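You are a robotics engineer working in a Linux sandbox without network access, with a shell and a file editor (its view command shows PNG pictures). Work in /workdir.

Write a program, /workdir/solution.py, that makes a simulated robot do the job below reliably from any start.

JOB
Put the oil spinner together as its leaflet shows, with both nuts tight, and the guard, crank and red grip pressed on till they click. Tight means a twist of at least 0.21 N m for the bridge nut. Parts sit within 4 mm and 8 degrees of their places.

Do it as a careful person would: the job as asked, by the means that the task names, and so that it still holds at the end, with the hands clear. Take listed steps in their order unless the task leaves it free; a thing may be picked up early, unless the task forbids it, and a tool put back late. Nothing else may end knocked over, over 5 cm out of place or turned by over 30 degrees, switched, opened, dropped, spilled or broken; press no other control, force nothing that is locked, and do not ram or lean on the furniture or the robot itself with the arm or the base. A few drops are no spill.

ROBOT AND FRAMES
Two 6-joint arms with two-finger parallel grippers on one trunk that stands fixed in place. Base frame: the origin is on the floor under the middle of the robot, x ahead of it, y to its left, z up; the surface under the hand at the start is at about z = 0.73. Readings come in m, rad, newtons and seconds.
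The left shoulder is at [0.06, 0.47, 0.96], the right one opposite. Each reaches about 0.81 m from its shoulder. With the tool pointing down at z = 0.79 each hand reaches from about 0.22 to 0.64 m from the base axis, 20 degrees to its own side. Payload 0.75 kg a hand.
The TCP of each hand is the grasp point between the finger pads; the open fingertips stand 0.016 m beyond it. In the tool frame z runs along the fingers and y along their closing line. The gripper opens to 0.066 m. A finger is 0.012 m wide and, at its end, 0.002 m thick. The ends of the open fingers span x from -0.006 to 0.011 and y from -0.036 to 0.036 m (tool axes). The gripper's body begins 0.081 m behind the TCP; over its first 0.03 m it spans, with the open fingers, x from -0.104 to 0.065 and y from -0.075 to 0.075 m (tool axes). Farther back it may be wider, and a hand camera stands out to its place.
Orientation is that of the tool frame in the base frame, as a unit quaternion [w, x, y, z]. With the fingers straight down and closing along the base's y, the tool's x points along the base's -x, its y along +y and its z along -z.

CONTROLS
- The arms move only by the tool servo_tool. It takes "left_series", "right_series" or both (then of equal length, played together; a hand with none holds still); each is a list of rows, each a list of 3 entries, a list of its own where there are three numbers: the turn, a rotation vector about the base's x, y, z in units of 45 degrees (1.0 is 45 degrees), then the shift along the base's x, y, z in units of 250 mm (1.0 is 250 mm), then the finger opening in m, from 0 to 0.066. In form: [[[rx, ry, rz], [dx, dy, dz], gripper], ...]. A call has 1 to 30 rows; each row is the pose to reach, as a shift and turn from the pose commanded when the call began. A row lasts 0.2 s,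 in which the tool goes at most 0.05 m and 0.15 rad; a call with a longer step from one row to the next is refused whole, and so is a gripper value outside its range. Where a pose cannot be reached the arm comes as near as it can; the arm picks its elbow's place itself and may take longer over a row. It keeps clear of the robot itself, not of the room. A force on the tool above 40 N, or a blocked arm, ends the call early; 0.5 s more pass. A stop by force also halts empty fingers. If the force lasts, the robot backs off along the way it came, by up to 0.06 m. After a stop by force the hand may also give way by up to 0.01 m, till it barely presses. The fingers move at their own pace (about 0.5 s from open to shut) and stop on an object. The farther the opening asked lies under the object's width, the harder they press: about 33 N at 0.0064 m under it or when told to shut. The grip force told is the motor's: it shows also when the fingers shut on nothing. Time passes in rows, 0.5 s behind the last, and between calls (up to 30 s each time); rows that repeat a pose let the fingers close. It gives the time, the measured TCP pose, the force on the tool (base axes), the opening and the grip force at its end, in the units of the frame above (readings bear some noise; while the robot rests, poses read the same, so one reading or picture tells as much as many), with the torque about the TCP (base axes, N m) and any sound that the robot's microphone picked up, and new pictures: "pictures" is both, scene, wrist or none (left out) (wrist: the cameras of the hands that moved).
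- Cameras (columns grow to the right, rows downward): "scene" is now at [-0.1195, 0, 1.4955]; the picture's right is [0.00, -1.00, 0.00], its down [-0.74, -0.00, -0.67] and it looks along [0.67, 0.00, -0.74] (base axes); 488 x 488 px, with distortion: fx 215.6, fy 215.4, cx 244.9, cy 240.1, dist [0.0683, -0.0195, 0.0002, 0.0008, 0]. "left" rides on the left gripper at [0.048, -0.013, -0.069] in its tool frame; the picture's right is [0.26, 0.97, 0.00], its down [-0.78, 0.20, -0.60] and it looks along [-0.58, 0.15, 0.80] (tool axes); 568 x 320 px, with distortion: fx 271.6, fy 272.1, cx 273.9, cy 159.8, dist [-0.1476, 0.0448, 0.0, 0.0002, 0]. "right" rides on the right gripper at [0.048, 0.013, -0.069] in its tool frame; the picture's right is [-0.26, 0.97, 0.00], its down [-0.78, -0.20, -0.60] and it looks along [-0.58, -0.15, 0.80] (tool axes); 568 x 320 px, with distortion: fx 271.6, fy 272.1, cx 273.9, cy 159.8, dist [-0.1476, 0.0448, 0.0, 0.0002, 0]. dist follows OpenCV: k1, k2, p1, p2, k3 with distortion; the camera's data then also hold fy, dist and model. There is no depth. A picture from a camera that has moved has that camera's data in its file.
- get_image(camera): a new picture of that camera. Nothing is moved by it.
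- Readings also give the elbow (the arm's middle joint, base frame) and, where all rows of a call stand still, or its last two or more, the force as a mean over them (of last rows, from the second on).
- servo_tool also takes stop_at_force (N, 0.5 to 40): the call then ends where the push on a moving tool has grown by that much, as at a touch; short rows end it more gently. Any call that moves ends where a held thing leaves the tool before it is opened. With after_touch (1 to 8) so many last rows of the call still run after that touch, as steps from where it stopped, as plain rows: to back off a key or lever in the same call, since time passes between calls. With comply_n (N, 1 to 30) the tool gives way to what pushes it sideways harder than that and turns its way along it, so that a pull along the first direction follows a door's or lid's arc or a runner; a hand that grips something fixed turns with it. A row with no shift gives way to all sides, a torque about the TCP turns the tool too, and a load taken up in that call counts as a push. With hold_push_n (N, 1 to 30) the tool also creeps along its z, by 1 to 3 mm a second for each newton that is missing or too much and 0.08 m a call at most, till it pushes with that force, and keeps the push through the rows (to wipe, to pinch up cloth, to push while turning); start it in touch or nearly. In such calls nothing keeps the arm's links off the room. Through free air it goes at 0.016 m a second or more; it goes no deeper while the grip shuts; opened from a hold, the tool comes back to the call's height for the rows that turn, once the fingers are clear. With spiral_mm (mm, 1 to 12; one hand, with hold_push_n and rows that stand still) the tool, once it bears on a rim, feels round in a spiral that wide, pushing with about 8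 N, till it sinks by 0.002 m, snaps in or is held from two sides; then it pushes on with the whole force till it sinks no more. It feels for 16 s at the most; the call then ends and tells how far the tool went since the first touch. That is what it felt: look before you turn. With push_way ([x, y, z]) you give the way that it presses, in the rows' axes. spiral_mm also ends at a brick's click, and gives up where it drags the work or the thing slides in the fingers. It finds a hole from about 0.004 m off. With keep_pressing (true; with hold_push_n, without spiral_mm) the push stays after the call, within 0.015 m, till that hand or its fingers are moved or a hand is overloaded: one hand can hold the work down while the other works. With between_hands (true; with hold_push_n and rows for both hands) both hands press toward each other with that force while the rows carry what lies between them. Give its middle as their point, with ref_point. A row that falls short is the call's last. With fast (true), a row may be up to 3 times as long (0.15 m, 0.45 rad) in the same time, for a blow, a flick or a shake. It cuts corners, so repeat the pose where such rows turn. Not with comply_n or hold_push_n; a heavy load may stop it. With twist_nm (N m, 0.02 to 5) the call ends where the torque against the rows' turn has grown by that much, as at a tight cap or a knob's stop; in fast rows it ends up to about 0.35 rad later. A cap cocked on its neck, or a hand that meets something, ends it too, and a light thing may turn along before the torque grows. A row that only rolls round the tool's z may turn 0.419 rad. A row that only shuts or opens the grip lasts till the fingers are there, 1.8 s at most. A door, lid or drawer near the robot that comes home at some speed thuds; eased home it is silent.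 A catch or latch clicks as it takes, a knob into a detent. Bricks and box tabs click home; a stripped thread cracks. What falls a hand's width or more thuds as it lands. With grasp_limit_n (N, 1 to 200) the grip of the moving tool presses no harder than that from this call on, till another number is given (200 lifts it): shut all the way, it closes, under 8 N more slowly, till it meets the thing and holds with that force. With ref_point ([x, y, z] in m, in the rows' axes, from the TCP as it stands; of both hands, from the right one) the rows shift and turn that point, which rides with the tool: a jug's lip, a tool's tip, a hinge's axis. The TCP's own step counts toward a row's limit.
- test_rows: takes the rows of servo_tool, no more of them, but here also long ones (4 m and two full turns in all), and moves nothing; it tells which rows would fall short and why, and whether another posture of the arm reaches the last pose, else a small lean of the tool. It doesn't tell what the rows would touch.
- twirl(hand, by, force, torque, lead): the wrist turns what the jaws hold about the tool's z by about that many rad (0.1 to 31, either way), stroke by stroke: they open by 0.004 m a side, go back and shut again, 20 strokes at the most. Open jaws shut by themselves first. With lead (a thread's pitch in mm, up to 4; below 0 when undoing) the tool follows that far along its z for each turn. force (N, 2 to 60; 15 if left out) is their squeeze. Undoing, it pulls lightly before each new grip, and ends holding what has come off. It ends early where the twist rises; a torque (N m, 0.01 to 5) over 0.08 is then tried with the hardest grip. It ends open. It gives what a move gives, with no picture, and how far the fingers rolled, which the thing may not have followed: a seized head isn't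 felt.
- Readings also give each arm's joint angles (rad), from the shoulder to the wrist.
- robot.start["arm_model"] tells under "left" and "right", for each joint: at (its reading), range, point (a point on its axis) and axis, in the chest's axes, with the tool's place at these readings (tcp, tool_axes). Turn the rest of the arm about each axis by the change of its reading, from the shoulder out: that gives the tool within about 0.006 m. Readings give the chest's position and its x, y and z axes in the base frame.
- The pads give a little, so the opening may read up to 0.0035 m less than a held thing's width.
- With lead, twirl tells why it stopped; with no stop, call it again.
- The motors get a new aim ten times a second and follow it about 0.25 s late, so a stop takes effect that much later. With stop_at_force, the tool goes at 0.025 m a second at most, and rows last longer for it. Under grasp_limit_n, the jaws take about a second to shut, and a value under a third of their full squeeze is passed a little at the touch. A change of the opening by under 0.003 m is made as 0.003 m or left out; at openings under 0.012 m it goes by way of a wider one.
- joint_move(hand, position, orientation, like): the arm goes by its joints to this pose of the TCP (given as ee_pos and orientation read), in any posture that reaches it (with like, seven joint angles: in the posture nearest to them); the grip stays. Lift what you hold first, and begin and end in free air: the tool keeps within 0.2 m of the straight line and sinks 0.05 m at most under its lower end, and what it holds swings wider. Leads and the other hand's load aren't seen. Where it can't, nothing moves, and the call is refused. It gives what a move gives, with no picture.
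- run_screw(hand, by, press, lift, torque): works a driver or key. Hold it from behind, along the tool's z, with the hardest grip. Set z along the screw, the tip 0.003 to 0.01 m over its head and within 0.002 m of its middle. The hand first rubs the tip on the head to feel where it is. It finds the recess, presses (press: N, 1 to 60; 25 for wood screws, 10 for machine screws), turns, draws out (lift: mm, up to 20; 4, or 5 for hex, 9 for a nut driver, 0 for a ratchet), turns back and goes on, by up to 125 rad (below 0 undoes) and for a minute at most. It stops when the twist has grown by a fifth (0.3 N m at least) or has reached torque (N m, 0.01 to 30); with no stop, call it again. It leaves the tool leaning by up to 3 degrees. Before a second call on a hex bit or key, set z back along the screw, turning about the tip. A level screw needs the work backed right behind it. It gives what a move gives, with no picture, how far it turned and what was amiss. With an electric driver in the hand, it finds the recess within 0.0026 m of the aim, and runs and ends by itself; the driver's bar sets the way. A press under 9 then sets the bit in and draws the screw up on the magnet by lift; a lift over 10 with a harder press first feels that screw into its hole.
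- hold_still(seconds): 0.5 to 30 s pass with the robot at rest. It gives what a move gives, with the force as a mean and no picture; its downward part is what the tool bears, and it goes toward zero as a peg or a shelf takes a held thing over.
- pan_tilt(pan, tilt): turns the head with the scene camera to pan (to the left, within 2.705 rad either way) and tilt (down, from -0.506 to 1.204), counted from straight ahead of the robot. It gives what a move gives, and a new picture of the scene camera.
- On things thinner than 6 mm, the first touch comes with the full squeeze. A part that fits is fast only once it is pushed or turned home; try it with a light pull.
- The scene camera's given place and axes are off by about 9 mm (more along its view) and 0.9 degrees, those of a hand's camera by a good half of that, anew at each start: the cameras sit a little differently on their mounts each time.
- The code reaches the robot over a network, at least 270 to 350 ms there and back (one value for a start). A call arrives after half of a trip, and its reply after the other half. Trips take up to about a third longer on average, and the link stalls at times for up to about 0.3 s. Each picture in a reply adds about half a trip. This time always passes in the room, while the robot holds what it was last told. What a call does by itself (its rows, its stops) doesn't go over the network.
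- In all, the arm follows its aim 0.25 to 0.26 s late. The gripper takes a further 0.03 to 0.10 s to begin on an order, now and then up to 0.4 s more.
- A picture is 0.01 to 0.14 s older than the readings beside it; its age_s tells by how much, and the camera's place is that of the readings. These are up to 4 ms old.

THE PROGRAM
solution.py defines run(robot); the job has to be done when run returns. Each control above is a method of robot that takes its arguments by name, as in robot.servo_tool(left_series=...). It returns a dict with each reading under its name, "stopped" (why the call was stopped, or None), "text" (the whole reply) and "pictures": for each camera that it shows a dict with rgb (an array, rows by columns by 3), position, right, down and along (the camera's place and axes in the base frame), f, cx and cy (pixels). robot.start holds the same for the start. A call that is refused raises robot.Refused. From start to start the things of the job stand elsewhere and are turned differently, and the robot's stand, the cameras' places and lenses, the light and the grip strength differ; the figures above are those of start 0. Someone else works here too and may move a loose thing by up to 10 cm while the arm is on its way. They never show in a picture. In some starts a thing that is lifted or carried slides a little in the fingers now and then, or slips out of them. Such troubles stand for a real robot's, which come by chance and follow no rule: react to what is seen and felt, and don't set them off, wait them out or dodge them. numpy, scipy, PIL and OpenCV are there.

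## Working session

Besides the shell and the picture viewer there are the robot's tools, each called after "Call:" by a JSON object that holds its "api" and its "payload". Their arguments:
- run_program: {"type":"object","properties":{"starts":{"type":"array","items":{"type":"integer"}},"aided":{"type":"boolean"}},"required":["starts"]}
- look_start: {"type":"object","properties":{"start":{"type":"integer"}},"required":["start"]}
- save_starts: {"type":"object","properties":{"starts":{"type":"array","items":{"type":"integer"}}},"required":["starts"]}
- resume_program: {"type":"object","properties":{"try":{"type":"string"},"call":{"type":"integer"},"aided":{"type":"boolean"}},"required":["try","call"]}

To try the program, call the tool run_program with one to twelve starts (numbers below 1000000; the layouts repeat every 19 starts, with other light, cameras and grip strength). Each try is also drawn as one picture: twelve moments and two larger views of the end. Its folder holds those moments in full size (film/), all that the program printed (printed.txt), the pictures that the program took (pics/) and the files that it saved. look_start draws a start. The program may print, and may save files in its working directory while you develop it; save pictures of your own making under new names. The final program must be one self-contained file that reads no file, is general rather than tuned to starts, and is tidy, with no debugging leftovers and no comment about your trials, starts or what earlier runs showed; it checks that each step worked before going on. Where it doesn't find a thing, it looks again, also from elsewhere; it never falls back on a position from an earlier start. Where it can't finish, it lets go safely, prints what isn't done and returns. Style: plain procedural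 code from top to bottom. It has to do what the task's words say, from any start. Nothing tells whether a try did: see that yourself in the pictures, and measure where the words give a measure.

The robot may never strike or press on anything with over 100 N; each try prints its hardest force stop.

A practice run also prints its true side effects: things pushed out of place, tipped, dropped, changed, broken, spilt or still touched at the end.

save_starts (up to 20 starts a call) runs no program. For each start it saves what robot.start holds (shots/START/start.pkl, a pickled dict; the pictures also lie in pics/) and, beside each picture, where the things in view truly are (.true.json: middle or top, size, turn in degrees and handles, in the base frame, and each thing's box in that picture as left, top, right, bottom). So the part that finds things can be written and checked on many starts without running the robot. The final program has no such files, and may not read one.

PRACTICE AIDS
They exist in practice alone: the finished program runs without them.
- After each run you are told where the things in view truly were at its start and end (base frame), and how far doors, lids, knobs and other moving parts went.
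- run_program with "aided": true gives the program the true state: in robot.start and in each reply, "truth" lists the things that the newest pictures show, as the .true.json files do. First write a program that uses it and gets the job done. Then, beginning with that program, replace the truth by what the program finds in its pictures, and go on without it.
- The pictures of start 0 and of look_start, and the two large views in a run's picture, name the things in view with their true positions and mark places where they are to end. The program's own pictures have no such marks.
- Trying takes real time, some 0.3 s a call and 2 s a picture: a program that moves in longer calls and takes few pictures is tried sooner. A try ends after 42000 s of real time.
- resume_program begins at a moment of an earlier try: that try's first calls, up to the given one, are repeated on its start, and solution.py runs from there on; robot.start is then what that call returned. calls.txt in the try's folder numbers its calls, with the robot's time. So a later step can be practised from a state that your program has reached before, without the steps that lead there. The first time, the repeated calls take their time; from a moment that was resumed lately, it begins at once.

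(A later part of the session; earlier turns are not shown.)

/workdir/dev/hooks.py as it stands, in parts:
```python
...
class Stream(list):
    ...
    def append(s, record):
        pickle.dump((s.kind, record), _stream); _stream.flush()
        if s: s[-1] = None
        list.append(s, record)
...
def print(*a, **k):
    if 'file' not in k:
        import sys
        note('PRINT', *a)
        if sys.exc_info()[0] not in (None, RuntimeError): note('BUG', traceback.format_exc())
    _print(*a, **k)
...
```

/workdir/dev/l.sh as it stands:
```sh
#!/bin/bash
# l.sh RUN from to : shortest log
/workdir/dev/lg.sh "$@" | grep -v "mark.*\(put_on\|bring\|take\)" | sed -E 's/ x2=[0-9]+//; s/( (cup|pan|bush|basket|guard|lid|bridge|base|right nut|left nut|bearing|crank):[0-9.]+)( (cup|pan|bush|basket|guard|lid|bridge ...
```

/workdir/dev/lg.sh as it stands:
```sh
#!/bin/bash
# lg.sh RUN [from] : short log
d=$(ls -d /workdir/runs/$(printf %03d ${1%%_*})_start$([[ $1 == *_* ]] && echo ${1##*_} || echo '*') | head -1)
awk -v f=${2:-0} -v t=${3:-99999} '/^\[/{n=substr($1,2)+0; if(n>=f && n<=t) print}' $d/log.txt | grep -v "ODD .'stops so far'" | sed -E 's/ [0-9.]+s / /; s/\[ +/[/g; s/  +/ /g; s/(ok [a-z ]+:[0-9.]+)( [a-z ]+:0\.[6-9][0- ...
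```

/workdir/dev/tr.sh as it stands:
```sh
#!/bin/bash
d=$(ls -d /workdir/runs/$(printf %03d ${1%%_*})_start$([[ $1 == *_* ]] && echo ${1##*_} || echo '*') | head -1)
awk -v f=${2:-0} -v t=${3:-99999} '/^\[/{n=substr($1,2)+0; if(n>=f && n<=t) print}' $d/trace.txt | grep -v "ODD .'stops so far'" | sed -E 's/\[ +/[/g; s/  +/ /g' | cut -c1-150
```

```bash
cd /workdir && n=$(grep -n "install left nut" runs/031_start79/log.txt | cut -d: -f1); tail -n +$n runs/031_start79/log.txt | sed -E 's/ x2=[0-9]+//; s/ [0-9.]+s / /; s/\[ +/[/g; s/  +/ /g' | cut -c1-230 | head -90
```

```text
[701] mark56 >> install left nut
[701] PLAN left nut right seat | strain 0.0 az 91 slant 22 at [279.2 -310.6 736.3] | strain 4.0 az 41 slant 65 at [434.2 207.9 901.7] 0.4s
[701] mark57 >> take left nut
[705] obs161 r ok left nut:0.76 left nut@table [279.5 -316.7 741.5] tilt 42.8 | err [2.5 0.3 -0.5] T38 Y87
[708] obs162 r ok left nut:0.67 left nut@table [279.5 -316.9 741.5] tilt 42.4 | err [2.5 0.1 -0.5] T38 Y87
[712] obs163 r ok left nut:0.61 left nut@table [279.4 -316.9 741.5] tilt 41.8 | err [2.4 0.1 -0.5] T38 Y87
[719] obs164 r ok left nut:0.76 left nut@right [278.9 -315.9 771.6] tilt 38.5 | err [2.9 0.1 -0.4] T38 Y87
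[719] mark58 >> put_on left nut
[719] mark59 >> bring_over left nut
[724] obs165 lr ok left nut:0.82 left nut@right [432.3 199.1 923.8] tilt 2.2 | err [3.3 0.1 -0.2] T2 Y-143
[725] mark60 >> slide_on left nut
[726] ODD {'right hand out of reach, approached as far as the arm can': 'row 1 (row 1: joint 2 at its end (1 is at the shoulder); short by 0.013 m and 0.035 rad)'}
[726] PRINT left nut: the right arm stopped short: out of reach; looking again
[726] mark61 >> recover left nut
[731] obs166 r ok left nut:0.79 left nut@right [432.3 203.7 923.4] tilt 0.5 | err [3.3 0.7 0.4] T1 Y-143
[736] obs167 r ok left nut:0.81 left nut@right [432.3 204.8 923.3] tilt 0.5 | err [3.3 0.8 0.3] T1 Y-143
[741] obs168 r ok left nut:0.80 left nut@right [431.5 204. 923.3] tilt 0.7 | err [3.5 0. 0.3] T1 Y-143
[744] ODD {'heard': 'thud'}
[751] obs169 lr ok base:0.83 base@table [411.6 118.9 828.9] tilt 0.1 yaw 0.8 | err [3.6 -0.1 1.9] T0 Y1
[751] mark62 >> inspect left nut
[751] obs170 lr FAIL left nut:0.50 left nut@base [433. 207. 897.8] tilt 2.9 | err [47. -1. 140.8] T180 Y171
[751] << inspect False
[758] obs171 spot left nut 0.34[580. 214.] 0.30[560. 182.] 0.30[560. 122.] 0.29[560. 238.]
[762] obs172 recognise 0.24 left nut@table [572. 211.9 743.4] tilt 68.2 | err [186. 3.9 -13.6] T180 Y171
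[766] obs173 recognise 0.55 left nut@table [532.9 173.8 743.4] tilt 107.4 | err [146.9 -34.2 -13.6] T180 Y171
[770] obs174 recognise 0.69 left nut@table [569. 109.1 755.9] tilt 78.9 | err [183. -98.9 -1.1] T180 Y171
[774] obs175 recognise 0.33 left nut@table [563.9 242. 734.6] tilt 56.7 | err [177.9 34. -22.4] T180 Y171
[774] obs176 l ok left nut:0.68 left nut@table [569.2 108.8 756.1] tilt 80.0 | err [183.2 -99.2 -0.9] T180 Y171
[774] obs177 l ok left nut:0.59 left nut@table [569.2 108.7 756. ] tilt 79.6 | err [183.2 -99.3 -1. ] T180 Y171
[774] PRINT left nut: no hand has room to take the left nut; looking again
[774] mark63 >> recover left nut
[779] obs178 lr ok base:0.84 base@table [411.1 118.9 828.9] tilt 0.1 yaw 0.9 | err [3.1 -0.1 1.9] T0 Y1
[786] obs179 spot left nut 0.37[652. 170.] 0.37[632. 230.] 0.33[604. 210.] 0.33[580. 118.]
[790] obs180 recognise 0.24 left nut@table [627.1 158.2 745. ] tilt 71.1 | err [241.1 -49.8 -12. ] T180 Y171
[794] obs181 recognise 0.52 left nut@table [651.7 218.6 759.6] tilt 141.5 | err [265.7 10.6 2.6] T180 Y171
[798] obs182 recognise 0.22 left nut@table [598.6 197.2 750.6] tilt 93.6 | err [212.6 -10.8 -6.4] T180 Y171
[802] obs183 recognise 0.71 left nut@table [571.5 103.8 750.2] tilt 73.0 | err [185.5 -104.2 -6.8] T180 Y171
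[802] obs184 l ok left nut:0.72 left nut@table [571.3 103. 750.6] tilt 72.9 | err [185.3 -105. -6.4] T180 Y171
[802] obs185 l ok left nut:0.58 left nut@table [571.4 103. 750.1] tilt 72.7 | err [185.4 -105. -6.9] T180 Y171
[802] PRINT left nut: no hand has room to take the left nut; looking again
[802] mark64 >> recover left nut
[807] obs186 lr ok base:0.84 base@table [411.4 119.1 828.9] tilt 0.1 yaw 0.8 | err [3.4 0.1 1.9] T0 Y1
[814] obs187 spot left nut 0.38[632. 226.] 0.36[652. 174.] 0.34[604. 214.] 0.31[524. 186.]
[818] obs188 recognise 0.48 left nut@table [651.5 213.3 760.4] tilt 76.3 | err [265.5 5.3 3.4] T180 Y171
[822] obs189 recognise 0.33 left nut@table [662.1 172.6 751.4] tilt 166.7 | err [276.1 -35.4 -5.6] T180 Y171
[826] obs190 recognise 0.23 left nut@table [577.5 210.4 743.4] tilt 103.9 | err [191.5 2.4 -13.6] T180 Y171
[830] obs191 recognise 0.47 left nut@table [522.6 183.7 748.4] tilt 99.7 | err [136.6 -24.3 -8.6] T180 Y171
[846] obs192 spot left nut 0.41[232. 382.] 0.35[208. 414.] 0.34[204. 378.] 0.33[436. 658.]
[847] ODD {'left hand out of reach, approached as far as the arm can': "row 13 (row 13: the arm would meet the robot's body; short by 0.005 m and 0.035 rad)"}
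[847] PRINT left nut: the left arm stopped short: out of reach; looking again
[847] mark65 >> recover left nut
[851] obs193 lr ok base:0.82 base@table [411.3 119. 828.9] tilt 0.1 yaw 0.7 | err [3.3 0. 1.9] T0 Y1
[858] obs194 spot left nut 0.36[652. 174.] 0.34[632. 230.] 0.34[524. 186.] 0.33[604. 210.]
[862] obs195 recognise 0.45 left nut@table [664.8 172.6 752.8] tilt 138.0 | err [278.8 -35.4 -4.2] T180 Y171
[866] obs196 recognise 0.53 left nut@table [650.9 232. 754.8] tilt 122.8 | err [264.9 24. -2.2] T180 Y171
[870] obs197 recognise 0.50 left nut@table [515.8 186.4 746.2] tilt 77.2 | err [129.8 -21.6 -10.8] T180 Y171
[874] obs198 recognise 0.23 left nut@table [578.9 208.6 742.3] tilt 104.0 | err [192.9 0.6 -14.7] T180 Y171
[890] obs199 spot left nut 0.41[232. 386.] 0.36[460. -266.] 0.34[208. 406.] 0.33[208. 362.]
[891] ODD {'left hand out of reach, approached as far as the arm can': "row 11 (row 11: the arm would meet the robot's body; short by 0.006 m and 0.035 rad)"}
[891] PRINT left nut: the left arm stopped short: out of reach; looking again
[891] mark66 >> recover left nut
[895] obs200 lr ok base:0.81 base@table [411.4 119.2 828.9] tilt 0.1 yaw 0.8 | err [3.4 0.2 1.9] T0 Y1
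[902] obs201 spot left nut 0.37[636. 226.] 0.36[652. 174.] 0.35[600. 214.] 0.33[580. 118.]
[906] obs202 recognise 0.48 left nut@table [659.4 214.9 754.7] tilt 153.4 | err [273.4 6.9 -2.3] T180 Y171
[910] obs203 recognise 0.49 left nut@table [658.6 170.9 751.3] tilt 80.4 | err [272.6 -37.1 -5.7] T180 Y171
[914] obs204 recognise 0.20 left nut@table [578.8 208.2 742.5] tilt 103.8 | err [192.8 0.2 -14.5] T180 Y171
[918] obs205 recognise 0.61 left nut@table [577. 111. 749.3] tilt 139.0 | err [191. -97. -7.7] T180 Y171
[918] obs206 l ok left nut:0.59 left nut@table [576.4 110.4 749.4] tilt 139.3 | err [190.4 -97.6 -7.6] T180 Y171
[918] obs207 l ok left nut:0.57 left nut@table [576.4 110.4 749.4] tilt 139.2 | err [190.4 -97.6 -7.6] T180 Y171
[918] PRINT left nut: no hand has room to take the left nut; looking again
[918] mark67 >> recover left nut
[923] obs208 lr ok base:0.83 base@table [411.5 119.1 828.9] tilt 0.1 yaw 0.8 | err [3.5 0.1 1.9] T0 Y1
[930] obs209 spot left nut 0.36[652. 170.] 0.33[572. 122.] 0.32[524. 186.] 0.32[600. 210.]
[934] obs210 recognise 0.32 left nut@table [683.8 165.5 763.2] tilt 108.4 | err [297.8 -42.5 6.2] T180 Y171
[938] obs211 recognise 0.67 left nut@table [569.1 108.3 754.5] tilt 76.7 | err [183.1 -99.7 -2.5] T180 Y171
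[942] obs212 recognise 0.50 left nut@table [522. 182.8 748.4] tilt 137.0 | err [136. -25.2 -8.6] T180 Y171
[946] obs213 recognise 0.21 left nut@table [578.6 209.6 743.2] tilt 104.7 | err [192.6 1.6 -13.8] T180 Y171
[946] obs214 l ok left nut:0.58 left nut@table [568.7 108.1 754.6] tilt 77.1 | err [182.7 -99.9 -2.4] T180 Y171
[946] obs215 l ok left nut:0.59 left nut@table [568.9 108.2 754.6] tilt 75.9 | err [182.9 -99.8 -2.4] T180 Y171
[946] PRINT left nut: no hand has room to take the left nut; looking again
[946] mark68 >> recover left nut
[951] obs216 lr ok base:0.84 base@table [411.4 119.3 828.9] tilt 0.1 yaw 0.8 | err [3.4 0.3 1.9] T0 Y1
[958] obs217 spot left nut 0.39[632. 234.] 0.36[652. 170.] 0.34[604. 210.] 0.32[580. 118.]
[962] obs218 recognise 0.49 left nut@table [652.5 218. 760.5] tilt 144.2 | err [266.5 10. 3.5] T180 Y171
[966] obs219 recognise 0.31 left nut@table [641.9 186.8 744.3] tilt 121.9 | err [255.9 -21.2 -12.7] T180 Y171
[970] obs220 recognise 0.26 left nut@table [597.6 197.7 744.5] tilt 67.5 | err [211.6 -10.3 -12.5] T180 Y171
[974] obs221 recognise 0.73 left nut@table [570.6 105.3 752.1] tilt 73.2 | err [184.6 -102.7 -4.9] T180 Y171
[974] obs222 l ok left nut:0.67 left nut@table [570.3 104.8 752.3] tilt 73.8 | err [184.3 -103.2 -4.7] T180 Y171
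[974] obs223 l ok left nut:0.60 left nut@table [570.5 104.9 752.5] tilt 72.7 | err [184.5 -103.1 -4.5] T180 Y171
[974] PRINT left nut: no hand has room to take the left nut; looking again
```

```bash
cd /workdir && dev/l.sh 31_80 60 330 | grep -v "^\[[0-9]*\] obs[0-9]* . ok \(lid\|basket\|bridge\|guard\|cup\|bearing\|bush\|crank\|right nut\|left nut\)" | sed -n '14,200p' | cut -c1-170
```

```text
[81] obs49 spot grip 0.78[520. -510.] 0.43[512. -486.] 0.37[540. -526.] 0.35[692. -78.]
[85] obs50 recognise 0.81 grip@table [525.8 -519.8 740.7] tilt 82.3 | err [-2.2 0.2 -0.3] T85 Y147
[85] obs51 r ok grip:0.79 grip@table [525.8 -519.8 741.2] tilt 81.4 | err [-2.2 0.2 0.2] T85 Y147
[85] obs52 r ok grip:0.75 grip@table [526. -520.1 740.7] tilt 82.7 | err [-2. -0.1 -0.3] T85 Y147
[85] obs53 spot right nut 0.76[312. -326.] 0.61[288. -466.] 0.47[556. -562.] 0.43[380. -226.]
[89] obs54 recognise 0.83 right nut@table [312. -325.7 745.5] tilt 0.0 | err [-2. 0.3 0.5] T0 Y129
[89] obs57 spot left nut 0.60[288. -466.] 0.46[556. -562.] 0.43[380. -226.] 0.42[352. -182.]
[93] obs58 recognise 0.80 left nut@table [283.3 -466.9 742.3] tilt 37.6 | err [-1.7 0.1 0.3] T38 Y132
[93] mark0 >> install grip
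[93] PRINT grip: no hand has room to take the grip; looking again
[93] mark1 >> recover grip
[97] obs61 lr ok base:0.81 base@table [455.8 -28.9 828.8] tilt 0.0 yaw 0.0 | err [-3.2 1.1 1.8] T0 Y0
[103] obs62 spot grip 0.65[524. -518.] 0.17[544. -534.]
[107] obs63 recognise 0.82 grip@table [526.3 -519.3 740.8] tilt 81.6 | err [-1.7 0.7 -0.2] T85 Y147
[107] obs64 r ok grip:0.80 grip@table [526.1 -519.2 741. ] tilt 80.4 | err [-1.9 0.8 -0. ] T85 Y147
[107] obs65 r ok grip:0.78 grip@table [526.1 -519.3 740.8] tilt 81.9 | err [-1.9 0.7 -0.2] T85 Y147
[107] PRINT grip: no hand has room to take the grip; looking again
[107] mark2 >> recover grip
[111] obs66 lr ok base:0.80 base@table [455.4 -29.1 828.8] tilt 0.0 yaw -0.0 | err [-3.6 0.9 1.8] T0 Y0
[117] obs67 spot grip 0.64[524. -518.] 0.15[544. -534.]
[121] obs68 recognise 0.81 grip@table [526.1 -519.5 741.7] tilt 83.7 | err [-1.9 0.5 0.7] T85 Y147
[121] obs69 r ok grip:0.77 grip@table [526. -519.2 741.8] tilt 83.0 | err [-2. 0.8 0.8] T85 Y147
[121] obs70 r ok grip:0.76 grip@table [526.2 -519.5 741.2] tilt 84.3 | err [-1.8 0.5 0.2] T85 Y147
[121] PLAN grip right spot | s 1.6 az 126 slant 31 at [513.2 -509.4 739.6] | s 0.1 az 90 slant 30 at [515.6 -382.5 748.0] 7.1s
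[123] obs71 r FAIL grip:0.48 grip@table [526.2 -519.5 741.2] tilt 84.3 | err [-1.8 0.5 0.2] T85 Y147
[123] PRINT grip: the grip is not where it was; looking again
[123] mark4 >> recover grip
[127] obs72 lr ok base:0.80 base@table [455.7 -28.9 828.8] tilt 0.0 yaw 0.0 | err [-3.3 1.1 1.8] T0 Y0
[133] obs73 spot grip 0.65[520. -514.] 0.18[544. -522.]
[137] obs74 recognise 0.81 grip@table [526. -519.4 741. ] tilt 83.2 | err [-2. 0.6 0. ] T85 Y147
[137] obs75 r ok grip:0.78 grip@table [525.9 -519.3 741.3] tilt 82.1 | err [-2.1 0.7 0.3] T85 Y147
[137] obs76 r ok grip:0.75 grip@table [526.1 -519.5 741. ] tilt 83.4 | err [-1.9 0.5 0. ] T85 Y147
[137] PRINT grip: no hand has room to take the grip; looking again
[137] mark5 >> recover grip
[141] obs77 lr ok base:0.81 base@table [455.6 -29.1 828.8] tilt 0.0 yaw -0.0 | err [-3.4 0.9 1.8] T0 Y0
[147] obs78 spot grip 0.66[520. -514.] 0.18[540. -530.]
[151] obs79 recognise 0.81 grip@table [525.7 -519. 741.4] tilt 82.6 | err [-2.3 1. 0.4] T85 Y147
[151] obs80 r ok grip:0.76 grip@table [525.5 -519. 741.5] tilt 82.0 | err [-2.5 1. 0.5] T85 Y147
[151] obs81 r ok grip:0.79 grip@table [525.8 -519.2 741.3] tilt 82.7 | err [-2.2 0.8 0.3] T85 Y147
[151] PLAN grip right spot | s 0.6 az 160 slant 33 at [512.9 -509.2 739.2] | s 0.2 az 60 slant 30 at [523.8 -384.7 748.0] 9.6s
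[153] obs82 r FAIL grip:0.48 grip@table [525.8 -519.2 741.3] tilt 82.7 | err [-2.2 0.8 0.3] T85 Y147
[153] PRINT grip: the grip is not where it was; looking again
[153] mark7 >> recover grip
[157] obs83 lr ok base:0.81 base@table [455.6 -28.9 828.8] tilt 0.0 yaw 0.0 | err [-3.4 1.1 1.8] T0 Y0
[163] obs84 spot grip 0.66[520. -518.] 0.17[540. -534.]
[167] obs85 recognise 0.81 grip@table [526. -519.5 741. ] tilt 81.5 | err [-2. 0.5 0. ] T85 Y147
[167] obs86 r ok grip:0.77 grip@table [526. -519.2 741.4] tilt 81.4 | err [-2. 0.8 0.4] T85 Y147
[167] obs87 r ok grip:0.78 grip@table [526.1 -519.5 740.9] tilt 82.5 | err [-1.9 0.5 -0.1] T85 Y147
[167] PLAN grip right spot | s 0.8 az 148 slant 33 at [513.3 -509.4 738.7] | s 0.2 az 60 slant 30 at [523.8 -384.7 748.0] 12.1s
[169] obs88 r ok grip:0.64 grip@table [526.7 -519.2 740.8] tilt 82.3 | err [-1.3 0.8 -0.2] T85 Y147
[172] obs89 r ok grip:0.79 grip@table [526.4 -519.2 740.7] tilt 82.8 | err [-1.6 0.8 -0.3] T85 Y147
[177] obs90 r ok grip:0.65 grip@table [526.5 -519.2 740.7] tilt 82.7 | err [-1.5 0.8 -0.3] T85 Y147
[183] obs91 r ok grip:0.65 grip@right [526.7 -519. 769.9] tilt 83.4 | err [-1.3 1. -1.1] T85 Y146
[183] mark9 >> put_down grip
[186] obs92 r ok grip:0.83 JUMP grip@right [513.9 -399. 770.2] tilt 88.0 | err [-2.1 1. -1.8] T90 Y59
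[191] mark10 >> let_go grip
[197] obs93 r ok grip:0.86 grip@table [516.3 -397.7 747.4] tilt 85.4 | err [-1.7 0.3 -1.6] T85 Y64
[197] PLAN grip right spot | s 0.2 az 36 slant 45 at [524.7 -383.5 746.1] | s 0.4 az -70 slant 40 at [515.6 -398.9 738.0] 6.1s
[200] obs94 r ok grip:0.84 grip@table [516.3 -397.3 747.9] tilt 85.9 | err [-1.7 0.7 -1.1] T85 Y64
[204] obs95 r ok grip:0.84 grip@table [516.3 -397.9 748.3] tilt 85.8 | err [-1.7 0.1 -0.7] T85 Y64
[208] obs96 r ok grip:0.85 grip@table [516.3 -398.1 748.7] tilt 86.0 | err [-1.7 -0.1 -0.3] T85 Y64
[214] obs97 r ok grip:0.85 grip@right [516.1 -397.5 778.1] tilt 86.4 | err [-1.9 0.5 0.1] T85 Y64
[214] mark12 >> put_down grip
[217] obs98 r ok grip:0.76 grip@right [514.8 -399.1 775.2] tilt 0.1 | err [-2.2 1.9 -0.8] T3 Y155
[222] mark13 >> let_go grip
[227] obs99 r ok grip:0.73 grip@table [515.4 -399.3 754.5] tilt 0.0 | err [-2.6 2.7 0.5] T0 Y155
[227] mark14 >> install cup
[227] PLAN cup left seat | s 0.0 az -30 slant 15 at [563.4 304.7 737.8] | s 0.1 az -30 slant 15 at [383.7 -28.9 750.1] 0.1s
[248] obs104 lr ok cup:0.85 cup@left [384.1 -28.7 818.5] tilt 0.1 | err [-2.9 1.3 -0.5] T1 Y151
[249] mark18 >> slide_on cup
[252] obs105 lr ok cup:0.86 cup@left [383.5 -28.8 805.7] tilt 0.0 | err [-3.5 1.2 -0.3] T1 Y151
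[257] obs106 lr ok cup:0.86 cup@left [384.5 -29.6 796.2] tilt 0.1 | err [-3.5 1.4 0.2] T1 Y151
[265] obs107 lr ok cup:0.85 cup@left [383.5 -29.1 773.1] tilt 0.2 | err [-3.5 0.9 0.1] T0 Y151
[272] obs108 lr ok cup:0.82 cup@left [382.8 -28.8 763.4] tilt 0.3 | err [-3.2 1.2 -0.6] T0 Y151
[272] mark19 >> let_go cup
[279] obs109 lr ok cup:0.89 cup@base [383.2 -29. 763.6] tilt 0.1 | err [-2.8 1. 0.6] T0 Y151
[279] mark20 >> install pan
[279] PLAN pan left seat | s 0.2 az 80 slant 35 at [320.2 186.8 738.1] | s 0.6 az 170 slant 35 at [480.0 -29.2 782.0] 0.3s
[285] obs110 l ok pan:0.73 pan@table [320.4 199.4 752.1] tilt 0.1 yaw -90.9 | err [-2.6 1.4 0.1] T0 Y-90
[289] obs111 l ok pan:0.79 pan@table [320.5 199.7 752.1] tilt 0.2 yaw -91.0 | err [-2.5 1.7 0.1] T0 Y-90
[294] obs112 l ok pan:0.80 pan@table [320.5 199.7 752.1] tilt 0.2 yaw -91.1 | err [-2.5 1.7 0.1] T0 Y-90
[301] ODD {'stopped': 'stopped in row 5 (left hand): the held thing left the tool; the commanded pose is now the measured one', 'stopped in row 5 (lef
[301] PRINT pan: the left arm stopped short: stopped in row 5 (left hand): the held thing left the tool; the commanded pose is now the measured one; l
[301] mark22 >> recover pan
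[312] obs113 lr ok base:0.79 base@table [455.7 -28.9 828.8] tilt 0.0 yaw 0.1 | err [-3.3 1.1 1.8] T0 Y0
[318] obs114 spot pan 0.53[308. 186.] 0.33[460. 214.] 0.33[352. 86.] 0.33[416. 262.]
[322] obs115 recognise 0.77 pan@table [321.3 198. 752. ] tilt 0.0 yaw -89.2 | err [-2.7 1. 0. ] T0 Y-89
[322] obs116 l ok pan:0.77 pan@table [321.3 198. 752.1] tilt 0.1 yaw -89.2 | err [-2.7 1. 0.1] T0 Y-89
[322] obs117 l ok pan:0.75 pan@table [321.4 198. 752.1] tilt 0.0 yaw -89.1 | err [-2.6 1. 0.1] T0 Y-89
[322] PLAN pan left seat | s 0.6 az -99 slant 35 at [321.6 185.0 738.1] | s 0.4 az -10 slant 35 at [480.1 -28.9 782.0] 0.2s
[324] obs118 l ok pan:0.77 pan@table [321.7 198.3 752.1] tilt 0.0 yaw -90.0 | err [-2.3 1.3 0.1] T0 Y-89
[327] obs119 l ok pan:0.70 pan@table [321.5 198.6 752.1] tilt 0.1 yaw -90.0 | err [-2.5 1.6 0.1] T0 Y-89
```

```bash
cd /workdir && python - <<'EOF'
import json,glob
import numpy as np
seen={}
for f in sorted(glob.glob('/workdir/shots/*/pics/000_*.true.json')):
    th=json.load(open(f))['things']; s=f.split('/')[3]
    b=[t for t in json.load(open(f'/workdir/shots/{s}/pics/000_scene.true.json'))['things'] if 'spinner base' in t['name']][0]
    sp=np.array(b['centre'])+(0.0245,0,0)
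    for t in th:
        if t['name'] not in ('drip cup','oil pan','thrust bush','spin basket','spinner lid','bridge bar','top bearing','splash guard','bridge nut','crank','crank grip','spinner base','beige work board','spinner leaflet'):
            seen.setdefault(t['name'],[]).append((s,np.round((np.array(t['centre'])[:2]-sp[:2])*1000),t['centre'][2],t.get('size'),t.get('yaw')))
for k,v in seen.items(): print(k,len(v),v[0],{tuple(np.round(x[1]/5)*5) for x in v})
EOF
ls shots/4/pics runs/031_start80
```

```text
runs/031_start80:
calls.txt
film.png
log.txt
printed.txt
solution.py
trace.txt

shots/4/pics:
000_left.json
000_left.png
000_left.true.json
000_right.json
000_right.png
000_right.true.json
000_scene.json
000_scene.png
000_scene.true.json
```

View /workdir/runs/031_start80/film.png

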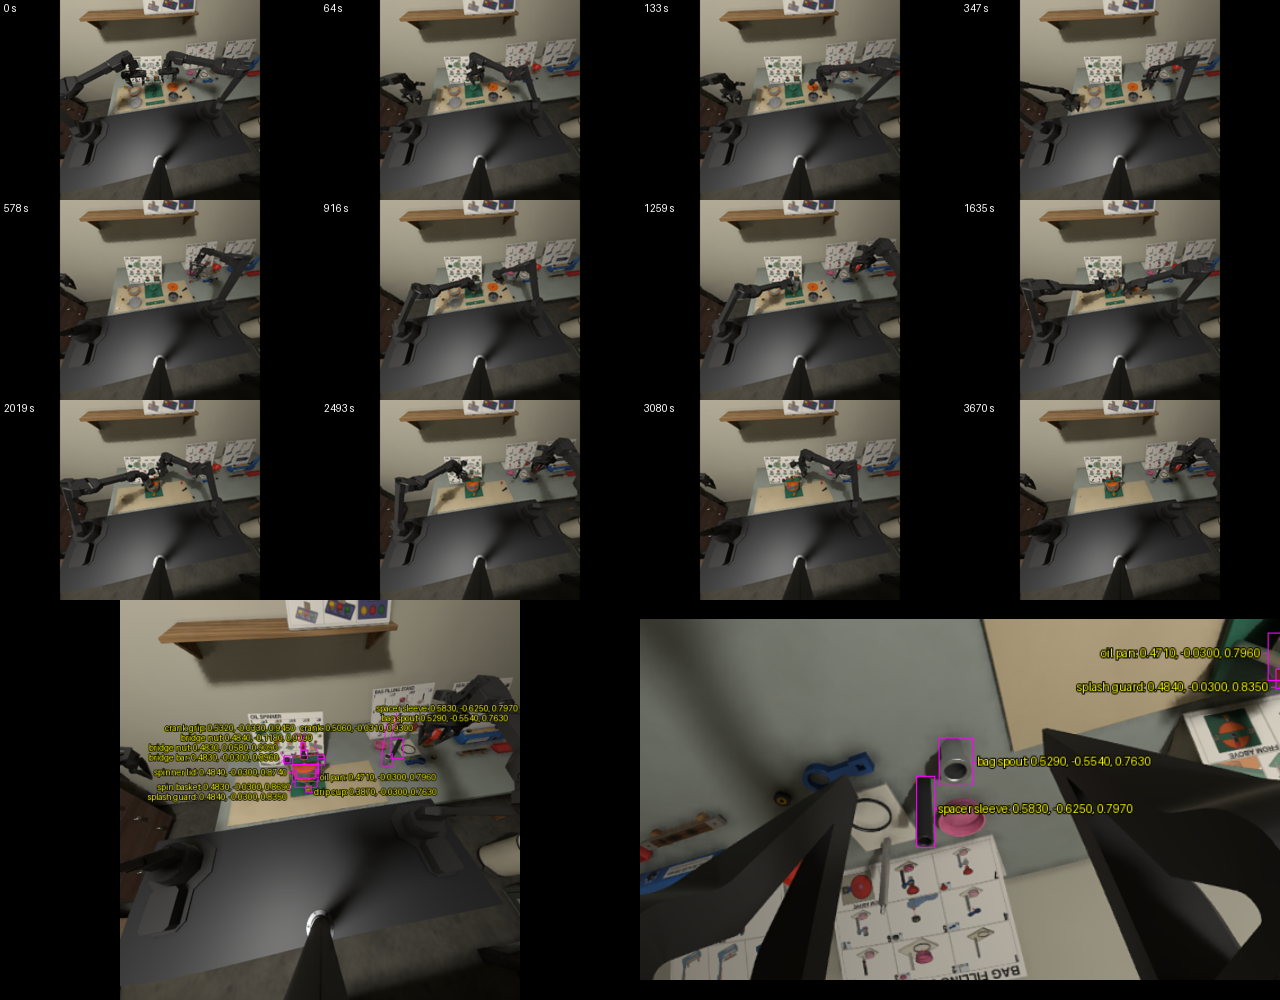

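```bash
cd /workdir && grep -n "PRINT\|MOVED\|ODD" runs/031_start84/log.txt | cut -c1-200; grep "base@table" runs/031_start84/log.txt | tail -22 | cut -c1-130 | sed -n '1~3p'
```

```text
35:[66] MOVED cup [0.367, 0.411, 0.751] [0.385, 0.359, 0.751] tilt 0
123:[291] MOVED pan [0.57, 0.02, 0.796] [0.57, 0.015, 0.796] tilt 0
124:[291] MOVED base [0.558, 0.02, 0.827] [0.559, 0.016, 0.827] tilt 0
135:[330] PRINT pan: the pan sticks; looking again
222:[691] ODD {'heard': 'snap'}
365:[1416] PRINT bearing: the bearing is not home; looking again
375:[1453] PRINT bearing: the bearing is not home; looking again
385:[1492] PRINT bearing: the bearing is not home; looking again
395:[1529] PRINT bearing: the bearing is not home; looking again
402:[1550] MOVED bearing [0.585, 0.014, 0.92] [0.584, 0.014, 0.916] tilt 4
403:[1552] MOVED bearing [0.585, 0.014, 0.916] [0.584, 0.013, 0.911] tilt 4
404:[1554] MOVED bearing [0.584, 0.013, 0.91] [0.584, 0.013, 0.905] tilt 4
414:[1588] ODD {'stopped': 'stopped in row 6 (right hand): the held thing left the tool; the commanded pose is now the measured one', 'stopped in row 6 (right hand)': 'the held thing le
415:[1588] PRINT crank: the right arm stopped short: stopped in row 6 (right hand): the held thing left the tool; the commanded pose is now the measured one; looking again
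427:[1619] MOVED crank [0.444, -0.319, 0.752] [0.447, -0.321, 0.752] tilt 1
439:[1648] ODD {'heard': 'snap'}
453:[1678] PRINT grip: row 3 steps farther than a row can; nothing moved; looking again
518:[1755] ODD {'heard': 'snap'}
524:[1770] PRINT the spinner is put together
[15] obs6 l ok base:0.85 x2=0 0.2s base@table [560.   18.4 828.8] tilt 0.0 yaw 0.2 | err [ 1.  -1.6  1.8] T0 Y0
[35] obs9 r ok base:0.89 x2=0 0.5s base@table [560.1  21.  828.8] tilt 0.0 yaw 0.2 | err [1.1 1.  1.8] T0 Y0
[35] obs12 r ok base:0.87 x2=0 0.8s base@table [561.3  22.1 828.8] tilt 0.0 yaw 0.3 | err [2.3 2.1 1.8] T0 Y0
[1331] obs244 lr ok base:0.88 x2=4 1.0s base@table [562.3  16.7 828.8] tilt 0.1 yaw -1.6 | err [2.3 2.7 1.8] T0 Y-2
[1453] obs260 lr ok base:0.82 x2=1 2.8s base@table [562.4  17.1 828.8] tilt 0.1 yaw -1.5 | err [2.4 3.1 1.8] T0 Y-2
[1496] obs267 lr ok base:0.82 x2=2 2.6s base@table [562.1  17.  828.8] tilt 0.1 yaw -1.5 | err [2.1 3.  1.8] T0 Y-2
[1570] obs275 lr ok base:0.83 x2=1 2.7s base@table [562.   16.9 828.8] tilt 0.1 yaw -1.4 | err [2.  2.9 1.8] T0 Y-2
[1766] obs317 lr ok base:0.84 x2=1 2.8s base@table [562.3  16.9 828.8] tilt 0.1 yaw -1.5 | err [2.3 1.9 1.8] T0 Y-2
```

```bash
cd /workdir && dev/l.sh 31_84 240 400 | cut -c1-170; dev/tr.sh 31_84 268 345 | cut -c1-135
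```

```text
[241] obs87 l ok pan:0.69 pan@left [421.5 250.1 780.4] tilt 0.5 yaw -89.4 | err [0.5 2.1 -0.6] T0 Y-90
[246] obs88 lr ok pan:0.72 pan@left [572.6 21.3 881.2] tilt 0.5 yaw -0.1 | err [1.6 2.3 -0.8] T0 Y0
[246] obs89 lr ok pan:0.72 pan@left [572.5 21.3 881.2] tilt 0.5 yaw -0.1 | err [1.5 2.3 -0.8] T0 Y0
[247] mark17 >> slide_on pan
[250] obs90 lr ok pan:0.74 pan@left [572.1 21.7 872. ] tilt 0.3 yaw 0.1 | err [1.1 2.7 -0. ] T0 Y0
[250] obs91 lr ok pan:0.74 pan@left [572.1 21.7 872. ] tilt 0.3 yaw 0.2 | err [1.1 2.7 -0. ] T0 Y0
[261] obs92 lr ok pan:0.72 pan@left [570.8 22.2 857.4] tilt 0.8 yaw 0.9 | err [0.8 2.2 -0.6] T1 Y1
[261] obs93 lr ok pan:0.72 pan@left [570.8 22.2 857.4] tilt 0.8 yaw 1.0 | err [0.8 2.2 -0.6] T1 Y1
[277] obs94 lr ok pan:0.71 pan@left [571.2 22.8 813.1] tilt 0.4 yaw 0.6 | err [1.2 2.8 -0.9] T0 Y1
[277] obs95 lr ok pan:0.72 pan@left [571.2 22.4 813.1] tilt 0.4 yaw 2.2 | err [1.2 2.4 -0.9] T0 Y1
[285] obs96 lr ok pan:0.70 pan@left [570.6 22.5 804.1] tilt 0.2 yaw 0.5 | err [1.6 2.5 -0.9] T0 Y-1
[285] obs97 lr ok pan:0.70 pan@left [570.6 22.5 804. ] tilt 0.2 yaw 0.8 | err [1.6 2.5 -1. ] T0 Y-1
[289] mark18 >> let_go pan
[291] MOVED pan [0.57, 0.02, 0.796] [0.57, 0.015, 0.796] tilt 0
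[291] MOVED base [0.558, 0.02, 0.827] [0.559, 0.016, 0.827] tilt 0
[295] obs98 lr ok pan:0.75 JUMP pan@base [571.4 17.9 795.4] tilt 0.1 yaw 0.5 | err [1.4 2.9 -0.6] T0 Y0
[295] obs99 lr ok pan:0.76 pan@base [571.4 17.9 795.4] tilt 0.1 yaw 0.4 | err [1.4 2.9 -0.6] T0 Y0
[295] PLAN pan left seat | s 1.7 az -10 slant 40 at [584.3 18.0 781.4] | s 1.3 az -10 slant 40 at [584.5 22.4 782.0] 0.4s
[301] obs100 l ok pan:0.73 pan@base [571.5 17.8 795.4] tilt 0.1 yaw 0.6 | err [1.5 2.8 -0.6] T0 Y0
[304] obs101 l ok pan:0.75 pan@base [571.3 17.7 795.4] tilt 0.1 yaw 0.6 | err [1.3 2.7 -0.6] T0 Y0
[308] obs102 l ok pan:0.68 pan@base [571.4 17.9 795.4] tilt 0.1 yaw 0.6 | err [1.4 2.9 -0.6] T0 Y0
[318] obs103 l ok pan:0.60 pan@left [572.7 17.5 799.7] tilt 0.3 yaw 0.3 | err [1.7 2.5 -1.3] T0 Y0
[325] obs104 l ok pan:0.60 pan@left [572.7 17.6 802.9] tilt 0.5 yaw 0.2 | err [1.7 2.6 -1.1] T0 Y0
[330] obs105 l ok pan:0.61 pan@left [572.7 17.5 799.7] tilt 0.3 yaw 0.1 | err [1.7 2.5 -1.3] T0 Y0
[330] PRINT pan: the pan sticks; looking again
[330] mark20 >> recover pan
[339] obs106 l ok pan:0.61 pan@left [573. 17.4 804.7] tilt 0.4 yaw -0.0 | err [2. 2.4 -1.3] T0 Y0
[354] obs107 l ok pan:0.59 pan@left [573. 17.4 806.6] tilt 0.1 yaw 0.1 | err [1. 2.4 -0.4] T0 Y0
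[375] mark21 >> put_down pan
[378] obs108 l ok pan:0.69 pan@left [443.3 331.4 784.1] tilt 1.0 yaw -90.0 | err [0.3 2.4 0.1] T1 Y-90
[385] mark22 >> let_go pan
[390] obs109 l ok pan:0.67 pan@table [436. 332.4 752. ] tilt 0.1 yaw -90.6 | err [1. 2.4 0. ] T0 Y-90
[395] obs110 lr ok base:0.83 base@table [561.7 18.1 828.7] tilt 0.0 yaw -0.7 | err [2.7 2.1 1.7] T0 Y-1
[268] l feed want [0.0 0.1 -7.0] miss [-0.0 0.2 -2.8] 0.2d z=69.6 F [1.2 -1.6 1.6] 
[269] l feed want [0.0 0.0 -5.9] miss [0.4 -0.1 1.8] 0.1d z=65.5 F [-0.6 -0.2 0.8] 
[270] l feed want [0.0 -0.0 -1.8] miss [0.0 0.0 1.8] 0.1d z=65.5 F [-0.2 0.3 1.0] 
[271] l feed want [0.0 -0.0 -1.8] miss [-1.0 0.6 -4.1] 0.3d z=59.6 F [-2.4 4.3 1.6] push 3 pan[570, 20, 812]T1
[273] l settle want [1.0 0.1 4.7] miss [-0.6 0.1 -4.7] 0.3d z=59.3 F [6.9 -8.2 -5.7] 
[274] l settle want [0.6 -0.1 4.7] miss [-0.8 0.3 -5.2] 0.3d z=58.8 F [14.9 -15.0 -7.2] 
[275] l settle want [0.8 -0.3 5.2] miss [-0.3 0.5 -2.8] 0.2d z=61.2 F [7.9 -8.3 -6.3] 
[278] l settle want [0.5 -0.5 1.0] miss [-0.8 0.1 -3.1] 0.3d z=58.9 F [14.7 -14.5 -6.4] 
[279] l settle want [0.8 -0.1 3.1] miss [0.3 0.1 0.1] 0.0d z=62.1 F [0.2 -0.7 -5.0] 
[280] l feed want [-0.0 -0.0 -3.0] miss [-0.6 -0.7 1.5] 0.3d z=60.6 F [1.3 -1.8 -0.9] 
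[281] l feed want [0.2 0.4 -4.0] miss [-0.5 -0.4 3.1] 0.2d z=59.7 F [-8.8 8.8 1.0] 
[282] l feed want [0.4 0.4 -2.0] miss [-0.6 0.3 -2.6] 0.4d z=55.1 F [-5.2 6.1 0.5] push 3 pan[570, 20, 808]T0
[283] l feed want [0.5 -0.1 -1.4] miss [-0.7 -0.1 -1.2] 0.2d z=52.5 F [5.1 -6.3 -1.4] 
[286] l feed want [0.1 -0.0 -3.0] miss [0.0 0.2 -0.5] 0.4d z=48.6 F [-1.0 2.5 -0.6] 
[287] l feed want [0.1 -0.0 -4.0] miss [0.2 -0.7 3.8] 0.4d z=48.3 F [-4.4 5.0 1.3] 
[288] l feed want [0.0 0.0 -2.0] miss [-0.5 0.5 -1.6] 0.3d z=44.7 F [-5.6 6.9 0.8] push 3 pan[569, 20, 798]T0
[289] l feed want [0.2 -0.0 -1.5] miss [-0.2 0.0 -0.4] 0.6d z=42.8 F [11.1 -11.6 -2.4] 
[289] >> let_go pan
[290] l EASE moved [0.3 -0.2 0.0] open 22.0 F [8.0 -10.0 -0.6] T [22. 14. 17.] lag [0 0 -2 4 5 -3]
[291] l SET_GRIP moved [-0.6 -3.1 4.6] open 31.8 F [5.8 -6.5 -1.4] T [-15. -2. -7.] lag [-3 8 -7 12 12 -17]
[292] l glide want [-7.2 1.7 18.1] miss [1.5 -0.4 0.0] 0.4d z=79.3 F [8.6 -10.0 -5.0] 
[293] l glide want [-8.7 2.1 18.1] miss [0.8 -0.1 -0.2] 0.2d z=97.2 F [7.5 -8.0 -4.4] 
[295] >> take pan
[300] l SET_GRIP moved [-0.6 0.1 -2.0] open 65.8 F [-1.6 1.6 1.5] T [-15. -10. -4.] lag [0 13 1 -1 4 -1]
[302] l SET_GRIP moved [-0.7 0.4 -0.9] open 36.0 F [-5.5 6.4 0.0] T [-6. 0. 0.] lag [0 10 4 -1 -5 -1]
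[305] l glide want [4.0 -1.3 -12.3] miss [-0.5 -1.5 -0.3] 0.3d z=85.7 F [-7.3 8.8 1.1] 
[306] l glide want [4.5 0.3 -12.0] miss [-0.5 -2.9 0.9] 0.4d z=74.6 F [-7.6 8.5 2.1] 
[307] l glide want [4.5 1.6 -13.2] miss [-1.4 -0.1 2.7] 0.4d z=64.1 F [-5.4 4.9 2.9] 
[309] l settle want [1.4 0.5 -6.8] miss [-0.3 -0.5 -0.6] 0.3d z=56.8 F [-8.9 9.3 3.6] 
[310] l SET_GRIP moved [0.5 0.2 0.1] open 22.0 F [-8.3 9.7 3.7] T [-19. 0. -12.] lag [-2 12 -6 8 5 -7]
[311] l draw_up want [0.0 0.0 1.3] miss [-0.4 0.3 -0.9] 0.5d z=43.9 F [10.2 -10.0 -3.5] push -2 pan[571, 15, 796]T0
[312] l feed want [0.0 0.0 3.0] miss [-0.1 -0.0 -3.0] 0.3d z=43.9 F [7.7 -7.7 -3.7] 
[313] l feed want [0.0 0.0 2.0] miss [0.3 0.1 0.7] 0.3d z=46.6 F [-3.2 4.1 -4.8] push -3 pan[571, 15, 799]T0
[314] l feed want [0.0 0.0 3.0] miss [-0.2 0.3 -1.3] 0.3d z=48.3 F [4.1 -3.8 -4.1] 
[315] l feed want [0.0 0.0 4.0] miss [-0.8 0.0 -6.1] 0.3d z=46.2 F [13.2 -15.1 -5.4] 
[316] l feed want [0.3 -0.1 2.0] miss [-0.1 0.5 -1.0] 0.3d z=47.1 F [5.3 -4.1 -4.8] push -3 pan[571, 16, 799]T0
[317] l feed want [0.2 -0.2 2.0] miss [0.5 -0.6 -0.8] 0.3d z=48.3 F [1.1 -2.7 -6.8] push -6 pan[571, 15, 801]T0
[319] l draw_up want [0.0 -0.0 1.5] miss [0.2 0.0 1.3] 0.6d z=50.4 F [-3.8 5.4 -2.8] push -2 pan[571, 15, 803]T0
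[320] l feed want [0.0 0.0 3.0] miss [-0.2 0.4 -3.8] 0.5d z=49.6 F [0.6 -2.1 -3.2] 
[321] l feed want [0.0 0.0 2.0] miss [0.2 -0.3 -2.2] 0.4d z=49.4 F [6.6 -8.6 -4.1] push -3 pan[571, 15, 802]T0
[322] l feed want [0.0 0.0 2.0] miss [-0.2 0.0 -0.3] 0.6d z=51.1 F [-4.2 4.3 -6.1] push -6 pan[571, 15, 804]T1
[323] l feed want [0.0 0.0 3.0] miss [0.0 0.0 -3.0] 0.7d z=51.1 F [5.9 -9.0 -4.5] push -3 pan[571, 15, 804]T1
[324] l feed want [0.0 0.0 2.0] miss [0.1 -0.1 -2.1] 0.5d z=51.0 F [1.4 -4.2 -5.7] push -6 pan[571, 15, 804]T0
[326] l draw_up want [0.0 0.0 1.7] miss [0.1 0.0 -1.8] 0.5d z=50.8 F [-1.0 0.7 -2.3] push -2 pan[571, 15, 804]T0
[327] l feed want [0.0 0.0 3.0] miss [-0.8 0.2 -3.8] 0.6d z=50.0 F [-3.6 4.1 -3.1] 
[328] l feed want [0.0 0.0 2.0] miss [0.8 -0.2 -4.5] 0.3d z=47.5 F [9.4 -11.2 -6.8] push -3 pan[571, 15, 800]T0
[329] l feed want [0.0 0.0 2.0] miss [0.1 -0.2 -1.9] 0.3d z=47.7 F [7.7 -9.8 -6.5] push -6 pan[571, 15, 801]T0
[330] >> recover pan
[331] l draw_up want [0.0 0.0 1.5] miss [0.0 0.2 -1.9] 0.2d z=47.4 F [-0.1 -1.1 -4.0] push -2 pan[571, 15, 800]T0
[332] l feed want [0.0 0.0 3.0] miss [-1.1 0.4 -3.3] 0.6d z=47.1 F [-1.7 2.3 -4.7] 
[333] l feed want [0.2 -0.1 2.0] miss [0.6 -0.5 -2.4] 0.3d z=46.7 F [10.9 -14.0 -6.0] push -3 pan[571, 15, 799]T0
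[334] l feed want [0.0 0.0 2.0] miss [0.2 0.1 0.2] 0.3d z=48.9 F [-6.7 5.7 -7.0] push -6 pan[571, 15, 802]T0
[335] l feed want [0.0 0.0 3.0] miss [0.0 -0.0 0.2] 0.5d z=52.1 F [-5.9 7.4 -3.8] push -3 pan[571, 15, 805]T0
[336] l feed want [0.0 0.0 4.0] miss [-0.0 -0.0 -4.0] 0.5d z=52.1 F [3.4 -4.7 -3.3] 
[337] l feed want [0.0 0.0 2.0] miss [0.2 -0.1 -1.4] 0.5d z=52.7 F [0.9 -3.1 -5.0] push -3 pan[571, 15, 806]T0
[338] l feed want [0.0 0.0 2.0] miss [0.1 -0.1 -2.0] 0.4d z=52.8 F [5.7 -10.0 -5.3] push -6 pan[571, 15, 806]T0
[340] l draw_up want [0.0 0.0 1.5] miss [0.0 0.3 -3.4] 0.4d z=50.8 F [10.6 -12.8 -5.6] push -2 pan[571, 15, 804]T0
[341] l feed want [0.0 0.0 3.0] miss [-1.4 0.0 -6.1] 0.4d z=47.8 F [12.4 -15.1 -4.6] 
[342] l feed want [0.4 -0.1 2.0] miss [0.6 -0.3 0.6] 0.3d z=50.4 F [-0.5 0.5 -4.3] push -3 pan[571, 15, 803]T0
[343] l feed want [0.0 0.0 3.0] miss [0.0 -0.0 -2.2] 0.4d z=51.2 F [-2.5 2.7 -3.4] 
[344] l feed want [0.0 0.0 2.0] miss [0.2 -0.1 0.1] 0.1d z=53.3 F [3.2 -4.7 -5.3] push -3 pan[572, 15, 806]T0
[345] l feed want [0.0 0.0 3.0] miss [-1.1 0.4 -3.9] 0.4d z=52.4 F [2.8 -2.4 -4.6] 
```

```bash
cd /workdir && dev/l.sh 31_84 1648 1770 | cut -c1-170 | head -90; dev/tr.sh 31_84 1664 1690 | cut -c1-135
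```

```text
[1648] ODD {'heard': 'snap'}
[1648] mark111 >> let_go crank
[1654] obs295 lr ok crank:0.85 crank@base [609.3 14.9 930.1] tilt 0.5 yaw -2.0 | err [2.3 2.9 0.1] T0 Y-2
[1654] obs296 lr ok crank:0.85 crank@base [609.3 14.9 930.1] tilt 0.5 yaw -2.0 | err [2.3 2.9 0.1] T0 Y-2
[1654] mark112 >> install grip
[1654] PLAN grip right seat | s 0.6 az -30 slant 60 at [633.5 -346.0 738.1] | s 0.9 az 39 slant 60 at [635.3 14.0 928.3] 0.1s
[1659] obs297 r ok grip:0.82 grip@table [633.3 -345.9 754.6] tilt 0.0 | err [4.3 2.1 0.6] T0 Y69
[1662] obs298 r ok grip:0.81 grip@table [633.6 -346. 754.7] tilt 0.1 | err [4.6 2. 0.7] T0 Y69
[1666] obs299 r ok grip:0.82 grip@table [633. -345.6 754.7] tilt 0.1 | err [4. 2.4 0.7] T0 Y69
[1673] obs300 r ok grip:0.84 grip@right [633.2 -345.5 783.8] tilt 5.9 | err [4.2 2.5 -0.2] T0 Y69
[1678] obs301 lr ok grip:0.90 grip@right [630.5 10.7 960. ] tilt 1.9 | err [2.5 1.7 0. ] T3 Y137
[1678] PRINT grip: row 3 steps farther than a row can; nothing moved; looking again
[1678] BUG Traceback (most recent call last):
[1678] mark116 >> recover grip
[1681] mark117 >> put_down grip
[1686] obs302 r ok grip:0.88 grip@right [483.8 -358.5 776.6] tilt 1.1 | err [4.8 0.5 -0.4] T1 Y-161
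[1691] mark118 >> let_go grip
[1696] obs303 r ok grip:0.84 grip@table [483.5 -358.2 754.5] tilt 0.0 | err [5.5 1.8 0.5] T0 Y-161
[1701] obs304 lr ok base:0.87 base@table [562.1 17. 828.8] tilt 0.1 yaw -1.4 | err [2.1 2. 1.8] T0 Y-2
[1707] obs305 spot grip 0.98[484. -358.] 0.17[492. -406.]
[1711] obs306 recognise 0.85 grip@table [483.6 -358.7 754.5] tilt 0.0 | err [5.6 1.3 0.5] T0 Y-161
[1711] obs307 r ok grip:0.82 grip@table [483.3 -358.5 754.5] tilt 0.0 | err [5.3 1.5 0.5] T0 Y-161
[1711] obs308 r ok grip:0.82 grip@table [483.4 -358.6 754.5] tilt 0.1 | err [5.4 1.4 0.5] T0 Y-161
[1711] PLAN grip right seat | s 0.6 az 100 slant 60 at [483.4 -358.6 738.0] | s 1.2 az 39 slant 60 at [635.4 17.7 928.0] 0.0s
[1713] obs309 r ok grip:0.83 grip@table [483.5 -358.4 754.5] tilt 0.1 | err [5.5 1.6 0.5] T0 Y-161
[1716] obs310 r ok grip:0.84 grip@table [483.6 -358.3 754.5] tilt 0.1 | err [5.6 1.7 0.5] T0 Y-161
[1720] obs311 r ok grip:0.84 grip@table [483.6 -358.8 754.5] tilt 0.1 | err [5.6 1.2 0.5] T0 Y-161
[1725] obs312 r ok grip:0.87 grip@right [485.9 -359.5 785.1] tilt 0.8 | err [4.9 0.5 0.1] T1 Y-162
[1730] obs313 lr ok grip:0.89 grip@right [636.6 18.6 981.3] tilt 1.0 | err [1.6 2.6 0.3] T0 Y137
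[1731] mark122 >> slide_on grip
[1737] obs314 lr ok grip:0.90 grip@right [635.8 16.1 965.5] tilt 0.2 | err [1.8 2.1 -0.5] T0 Y137
[1744] obs315 lr ok grip:0.87 grip@right [634.4 15.3 952. ] tilt 0.5 | err [1.4 3.3 1. ] T1 Y137
[1751] mark123 >> press_home grip
[1755] ODD {'heard': 'snap'}
[1755] mark124 >> let_go grip
[1761] obs316 lr ok grip:0.88 grip@base [636.1 15.3 944.6] tilt 0.4 | err [2.1 2.3 -0.4] T0 Y137
[1766] obs317 lr ok base:0.84 base@table [562.3 16.9 828.8] tilt 0.1 yaw -1.5 | err [2.3 1.9 1.8] T0 Y-2
[1766] mark125 >> inspect bridge
[1766] obs318 lr ok bridge:0.89 bridge@base [586.5 15.2 895.5] tilt 0.5 yaw -1.9 | err [2.5 2.2 -0.5] T0 Y-2
[1770] PRINT the spinner is put together
[1770] real from 13:15:44 cpu 401s mem 460
[1664] r glide want [6.5 -3.1 -7.6] miss [-0.8 -0.6 1.0] 0.1d z=39.5 F [-5.3 -2.2 4.0] 
[1665] r glide want [6.9 -3.2 -9.3] miss [-0.4 1.3 -0.2] 0.2d z=29.9 F [-5.3 -2.9 3.0] 
[1667] r settle want [-0.5 -0.8 -3.8] miss [0.9 0.6 1.9] 0.4d z=28.2 F [0.0 -0.1 2.8] 
[1668] r settle want [-0.9 -0.6 -1.9] miss [0.9 0.6 1.9] 0.4d z=28.2 F [0.8 1.4 1.8] 
[1669] r settle want [-0.9 -0.6 -1.9] miss [0.7 0.2 0.7] 0.1d z=26.9 F [0.0 0.4 2.9] 
[1670] r SET_GRIP moved [-0.0 -0.1 -0.0] open 22.0 F [0.0 -0.4 1.9] T [0. -3. 1.] lag [0 11 3 4 1 -5]
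[1671] r glide want [0.0 0.0 15.0] miss [-0.4 -0.1 -5.3] 0.3d z=10.0 F [7.0 3.7 -5.9] 
[1672] r glide want [0.4 0.1 20.3] miss [-0.3 -0.2 -1.3] 0.3d z=29.0 F [6.6 5.0 -6.2] 
[1673] >> put_on grip
[1673] >> bring_over grip
[1678] >> recover grip
[1679] r draw_up want [0.0 0.0 1.6] miss [-1.3 -0.6 -0.7] 0.5d z=206.4 F [3.4 3.4 -4.1] push -2 grip[627, 7, 961]T1
[1680] r feed want [0.4 0.2 3.0] miss [0.1 -0.7 3.7] 0.5d z=213.1 F [-2.1 -1.9 -0.5] 
[1681] r feed want [0.2 0.3 4.0] miss [-0.3 -0.3 4.0] 0.6d z=221.1 F [-10.9 -9.6 -2.6] 
[1681] >> put_down grip
[1687] r glide want [-0.9 1.1 -14.1] miss [1.2 -1.2 0.6] 0.4d z=8.6 F [0.0 -0.4 3.1] 
[1688] r feed want [0.1 -0.2 -3.0] miss [-0.6 -0.8 -1.2] 0.4d z=4.4 F [-7.4 0.5 2.3] 
[1689] r feed want [0.2 0.0 -4.0] miss [-1.1 -0.2 1.9] 0.5d z=2.3 F [-5.4 1.0 2.6] 
[1690] r feed want [0.2 0.0 -4.1] miss [0.7 0.6 2.3] 0.3d z=0.5 F [1.7 0.5 1.2] 
```

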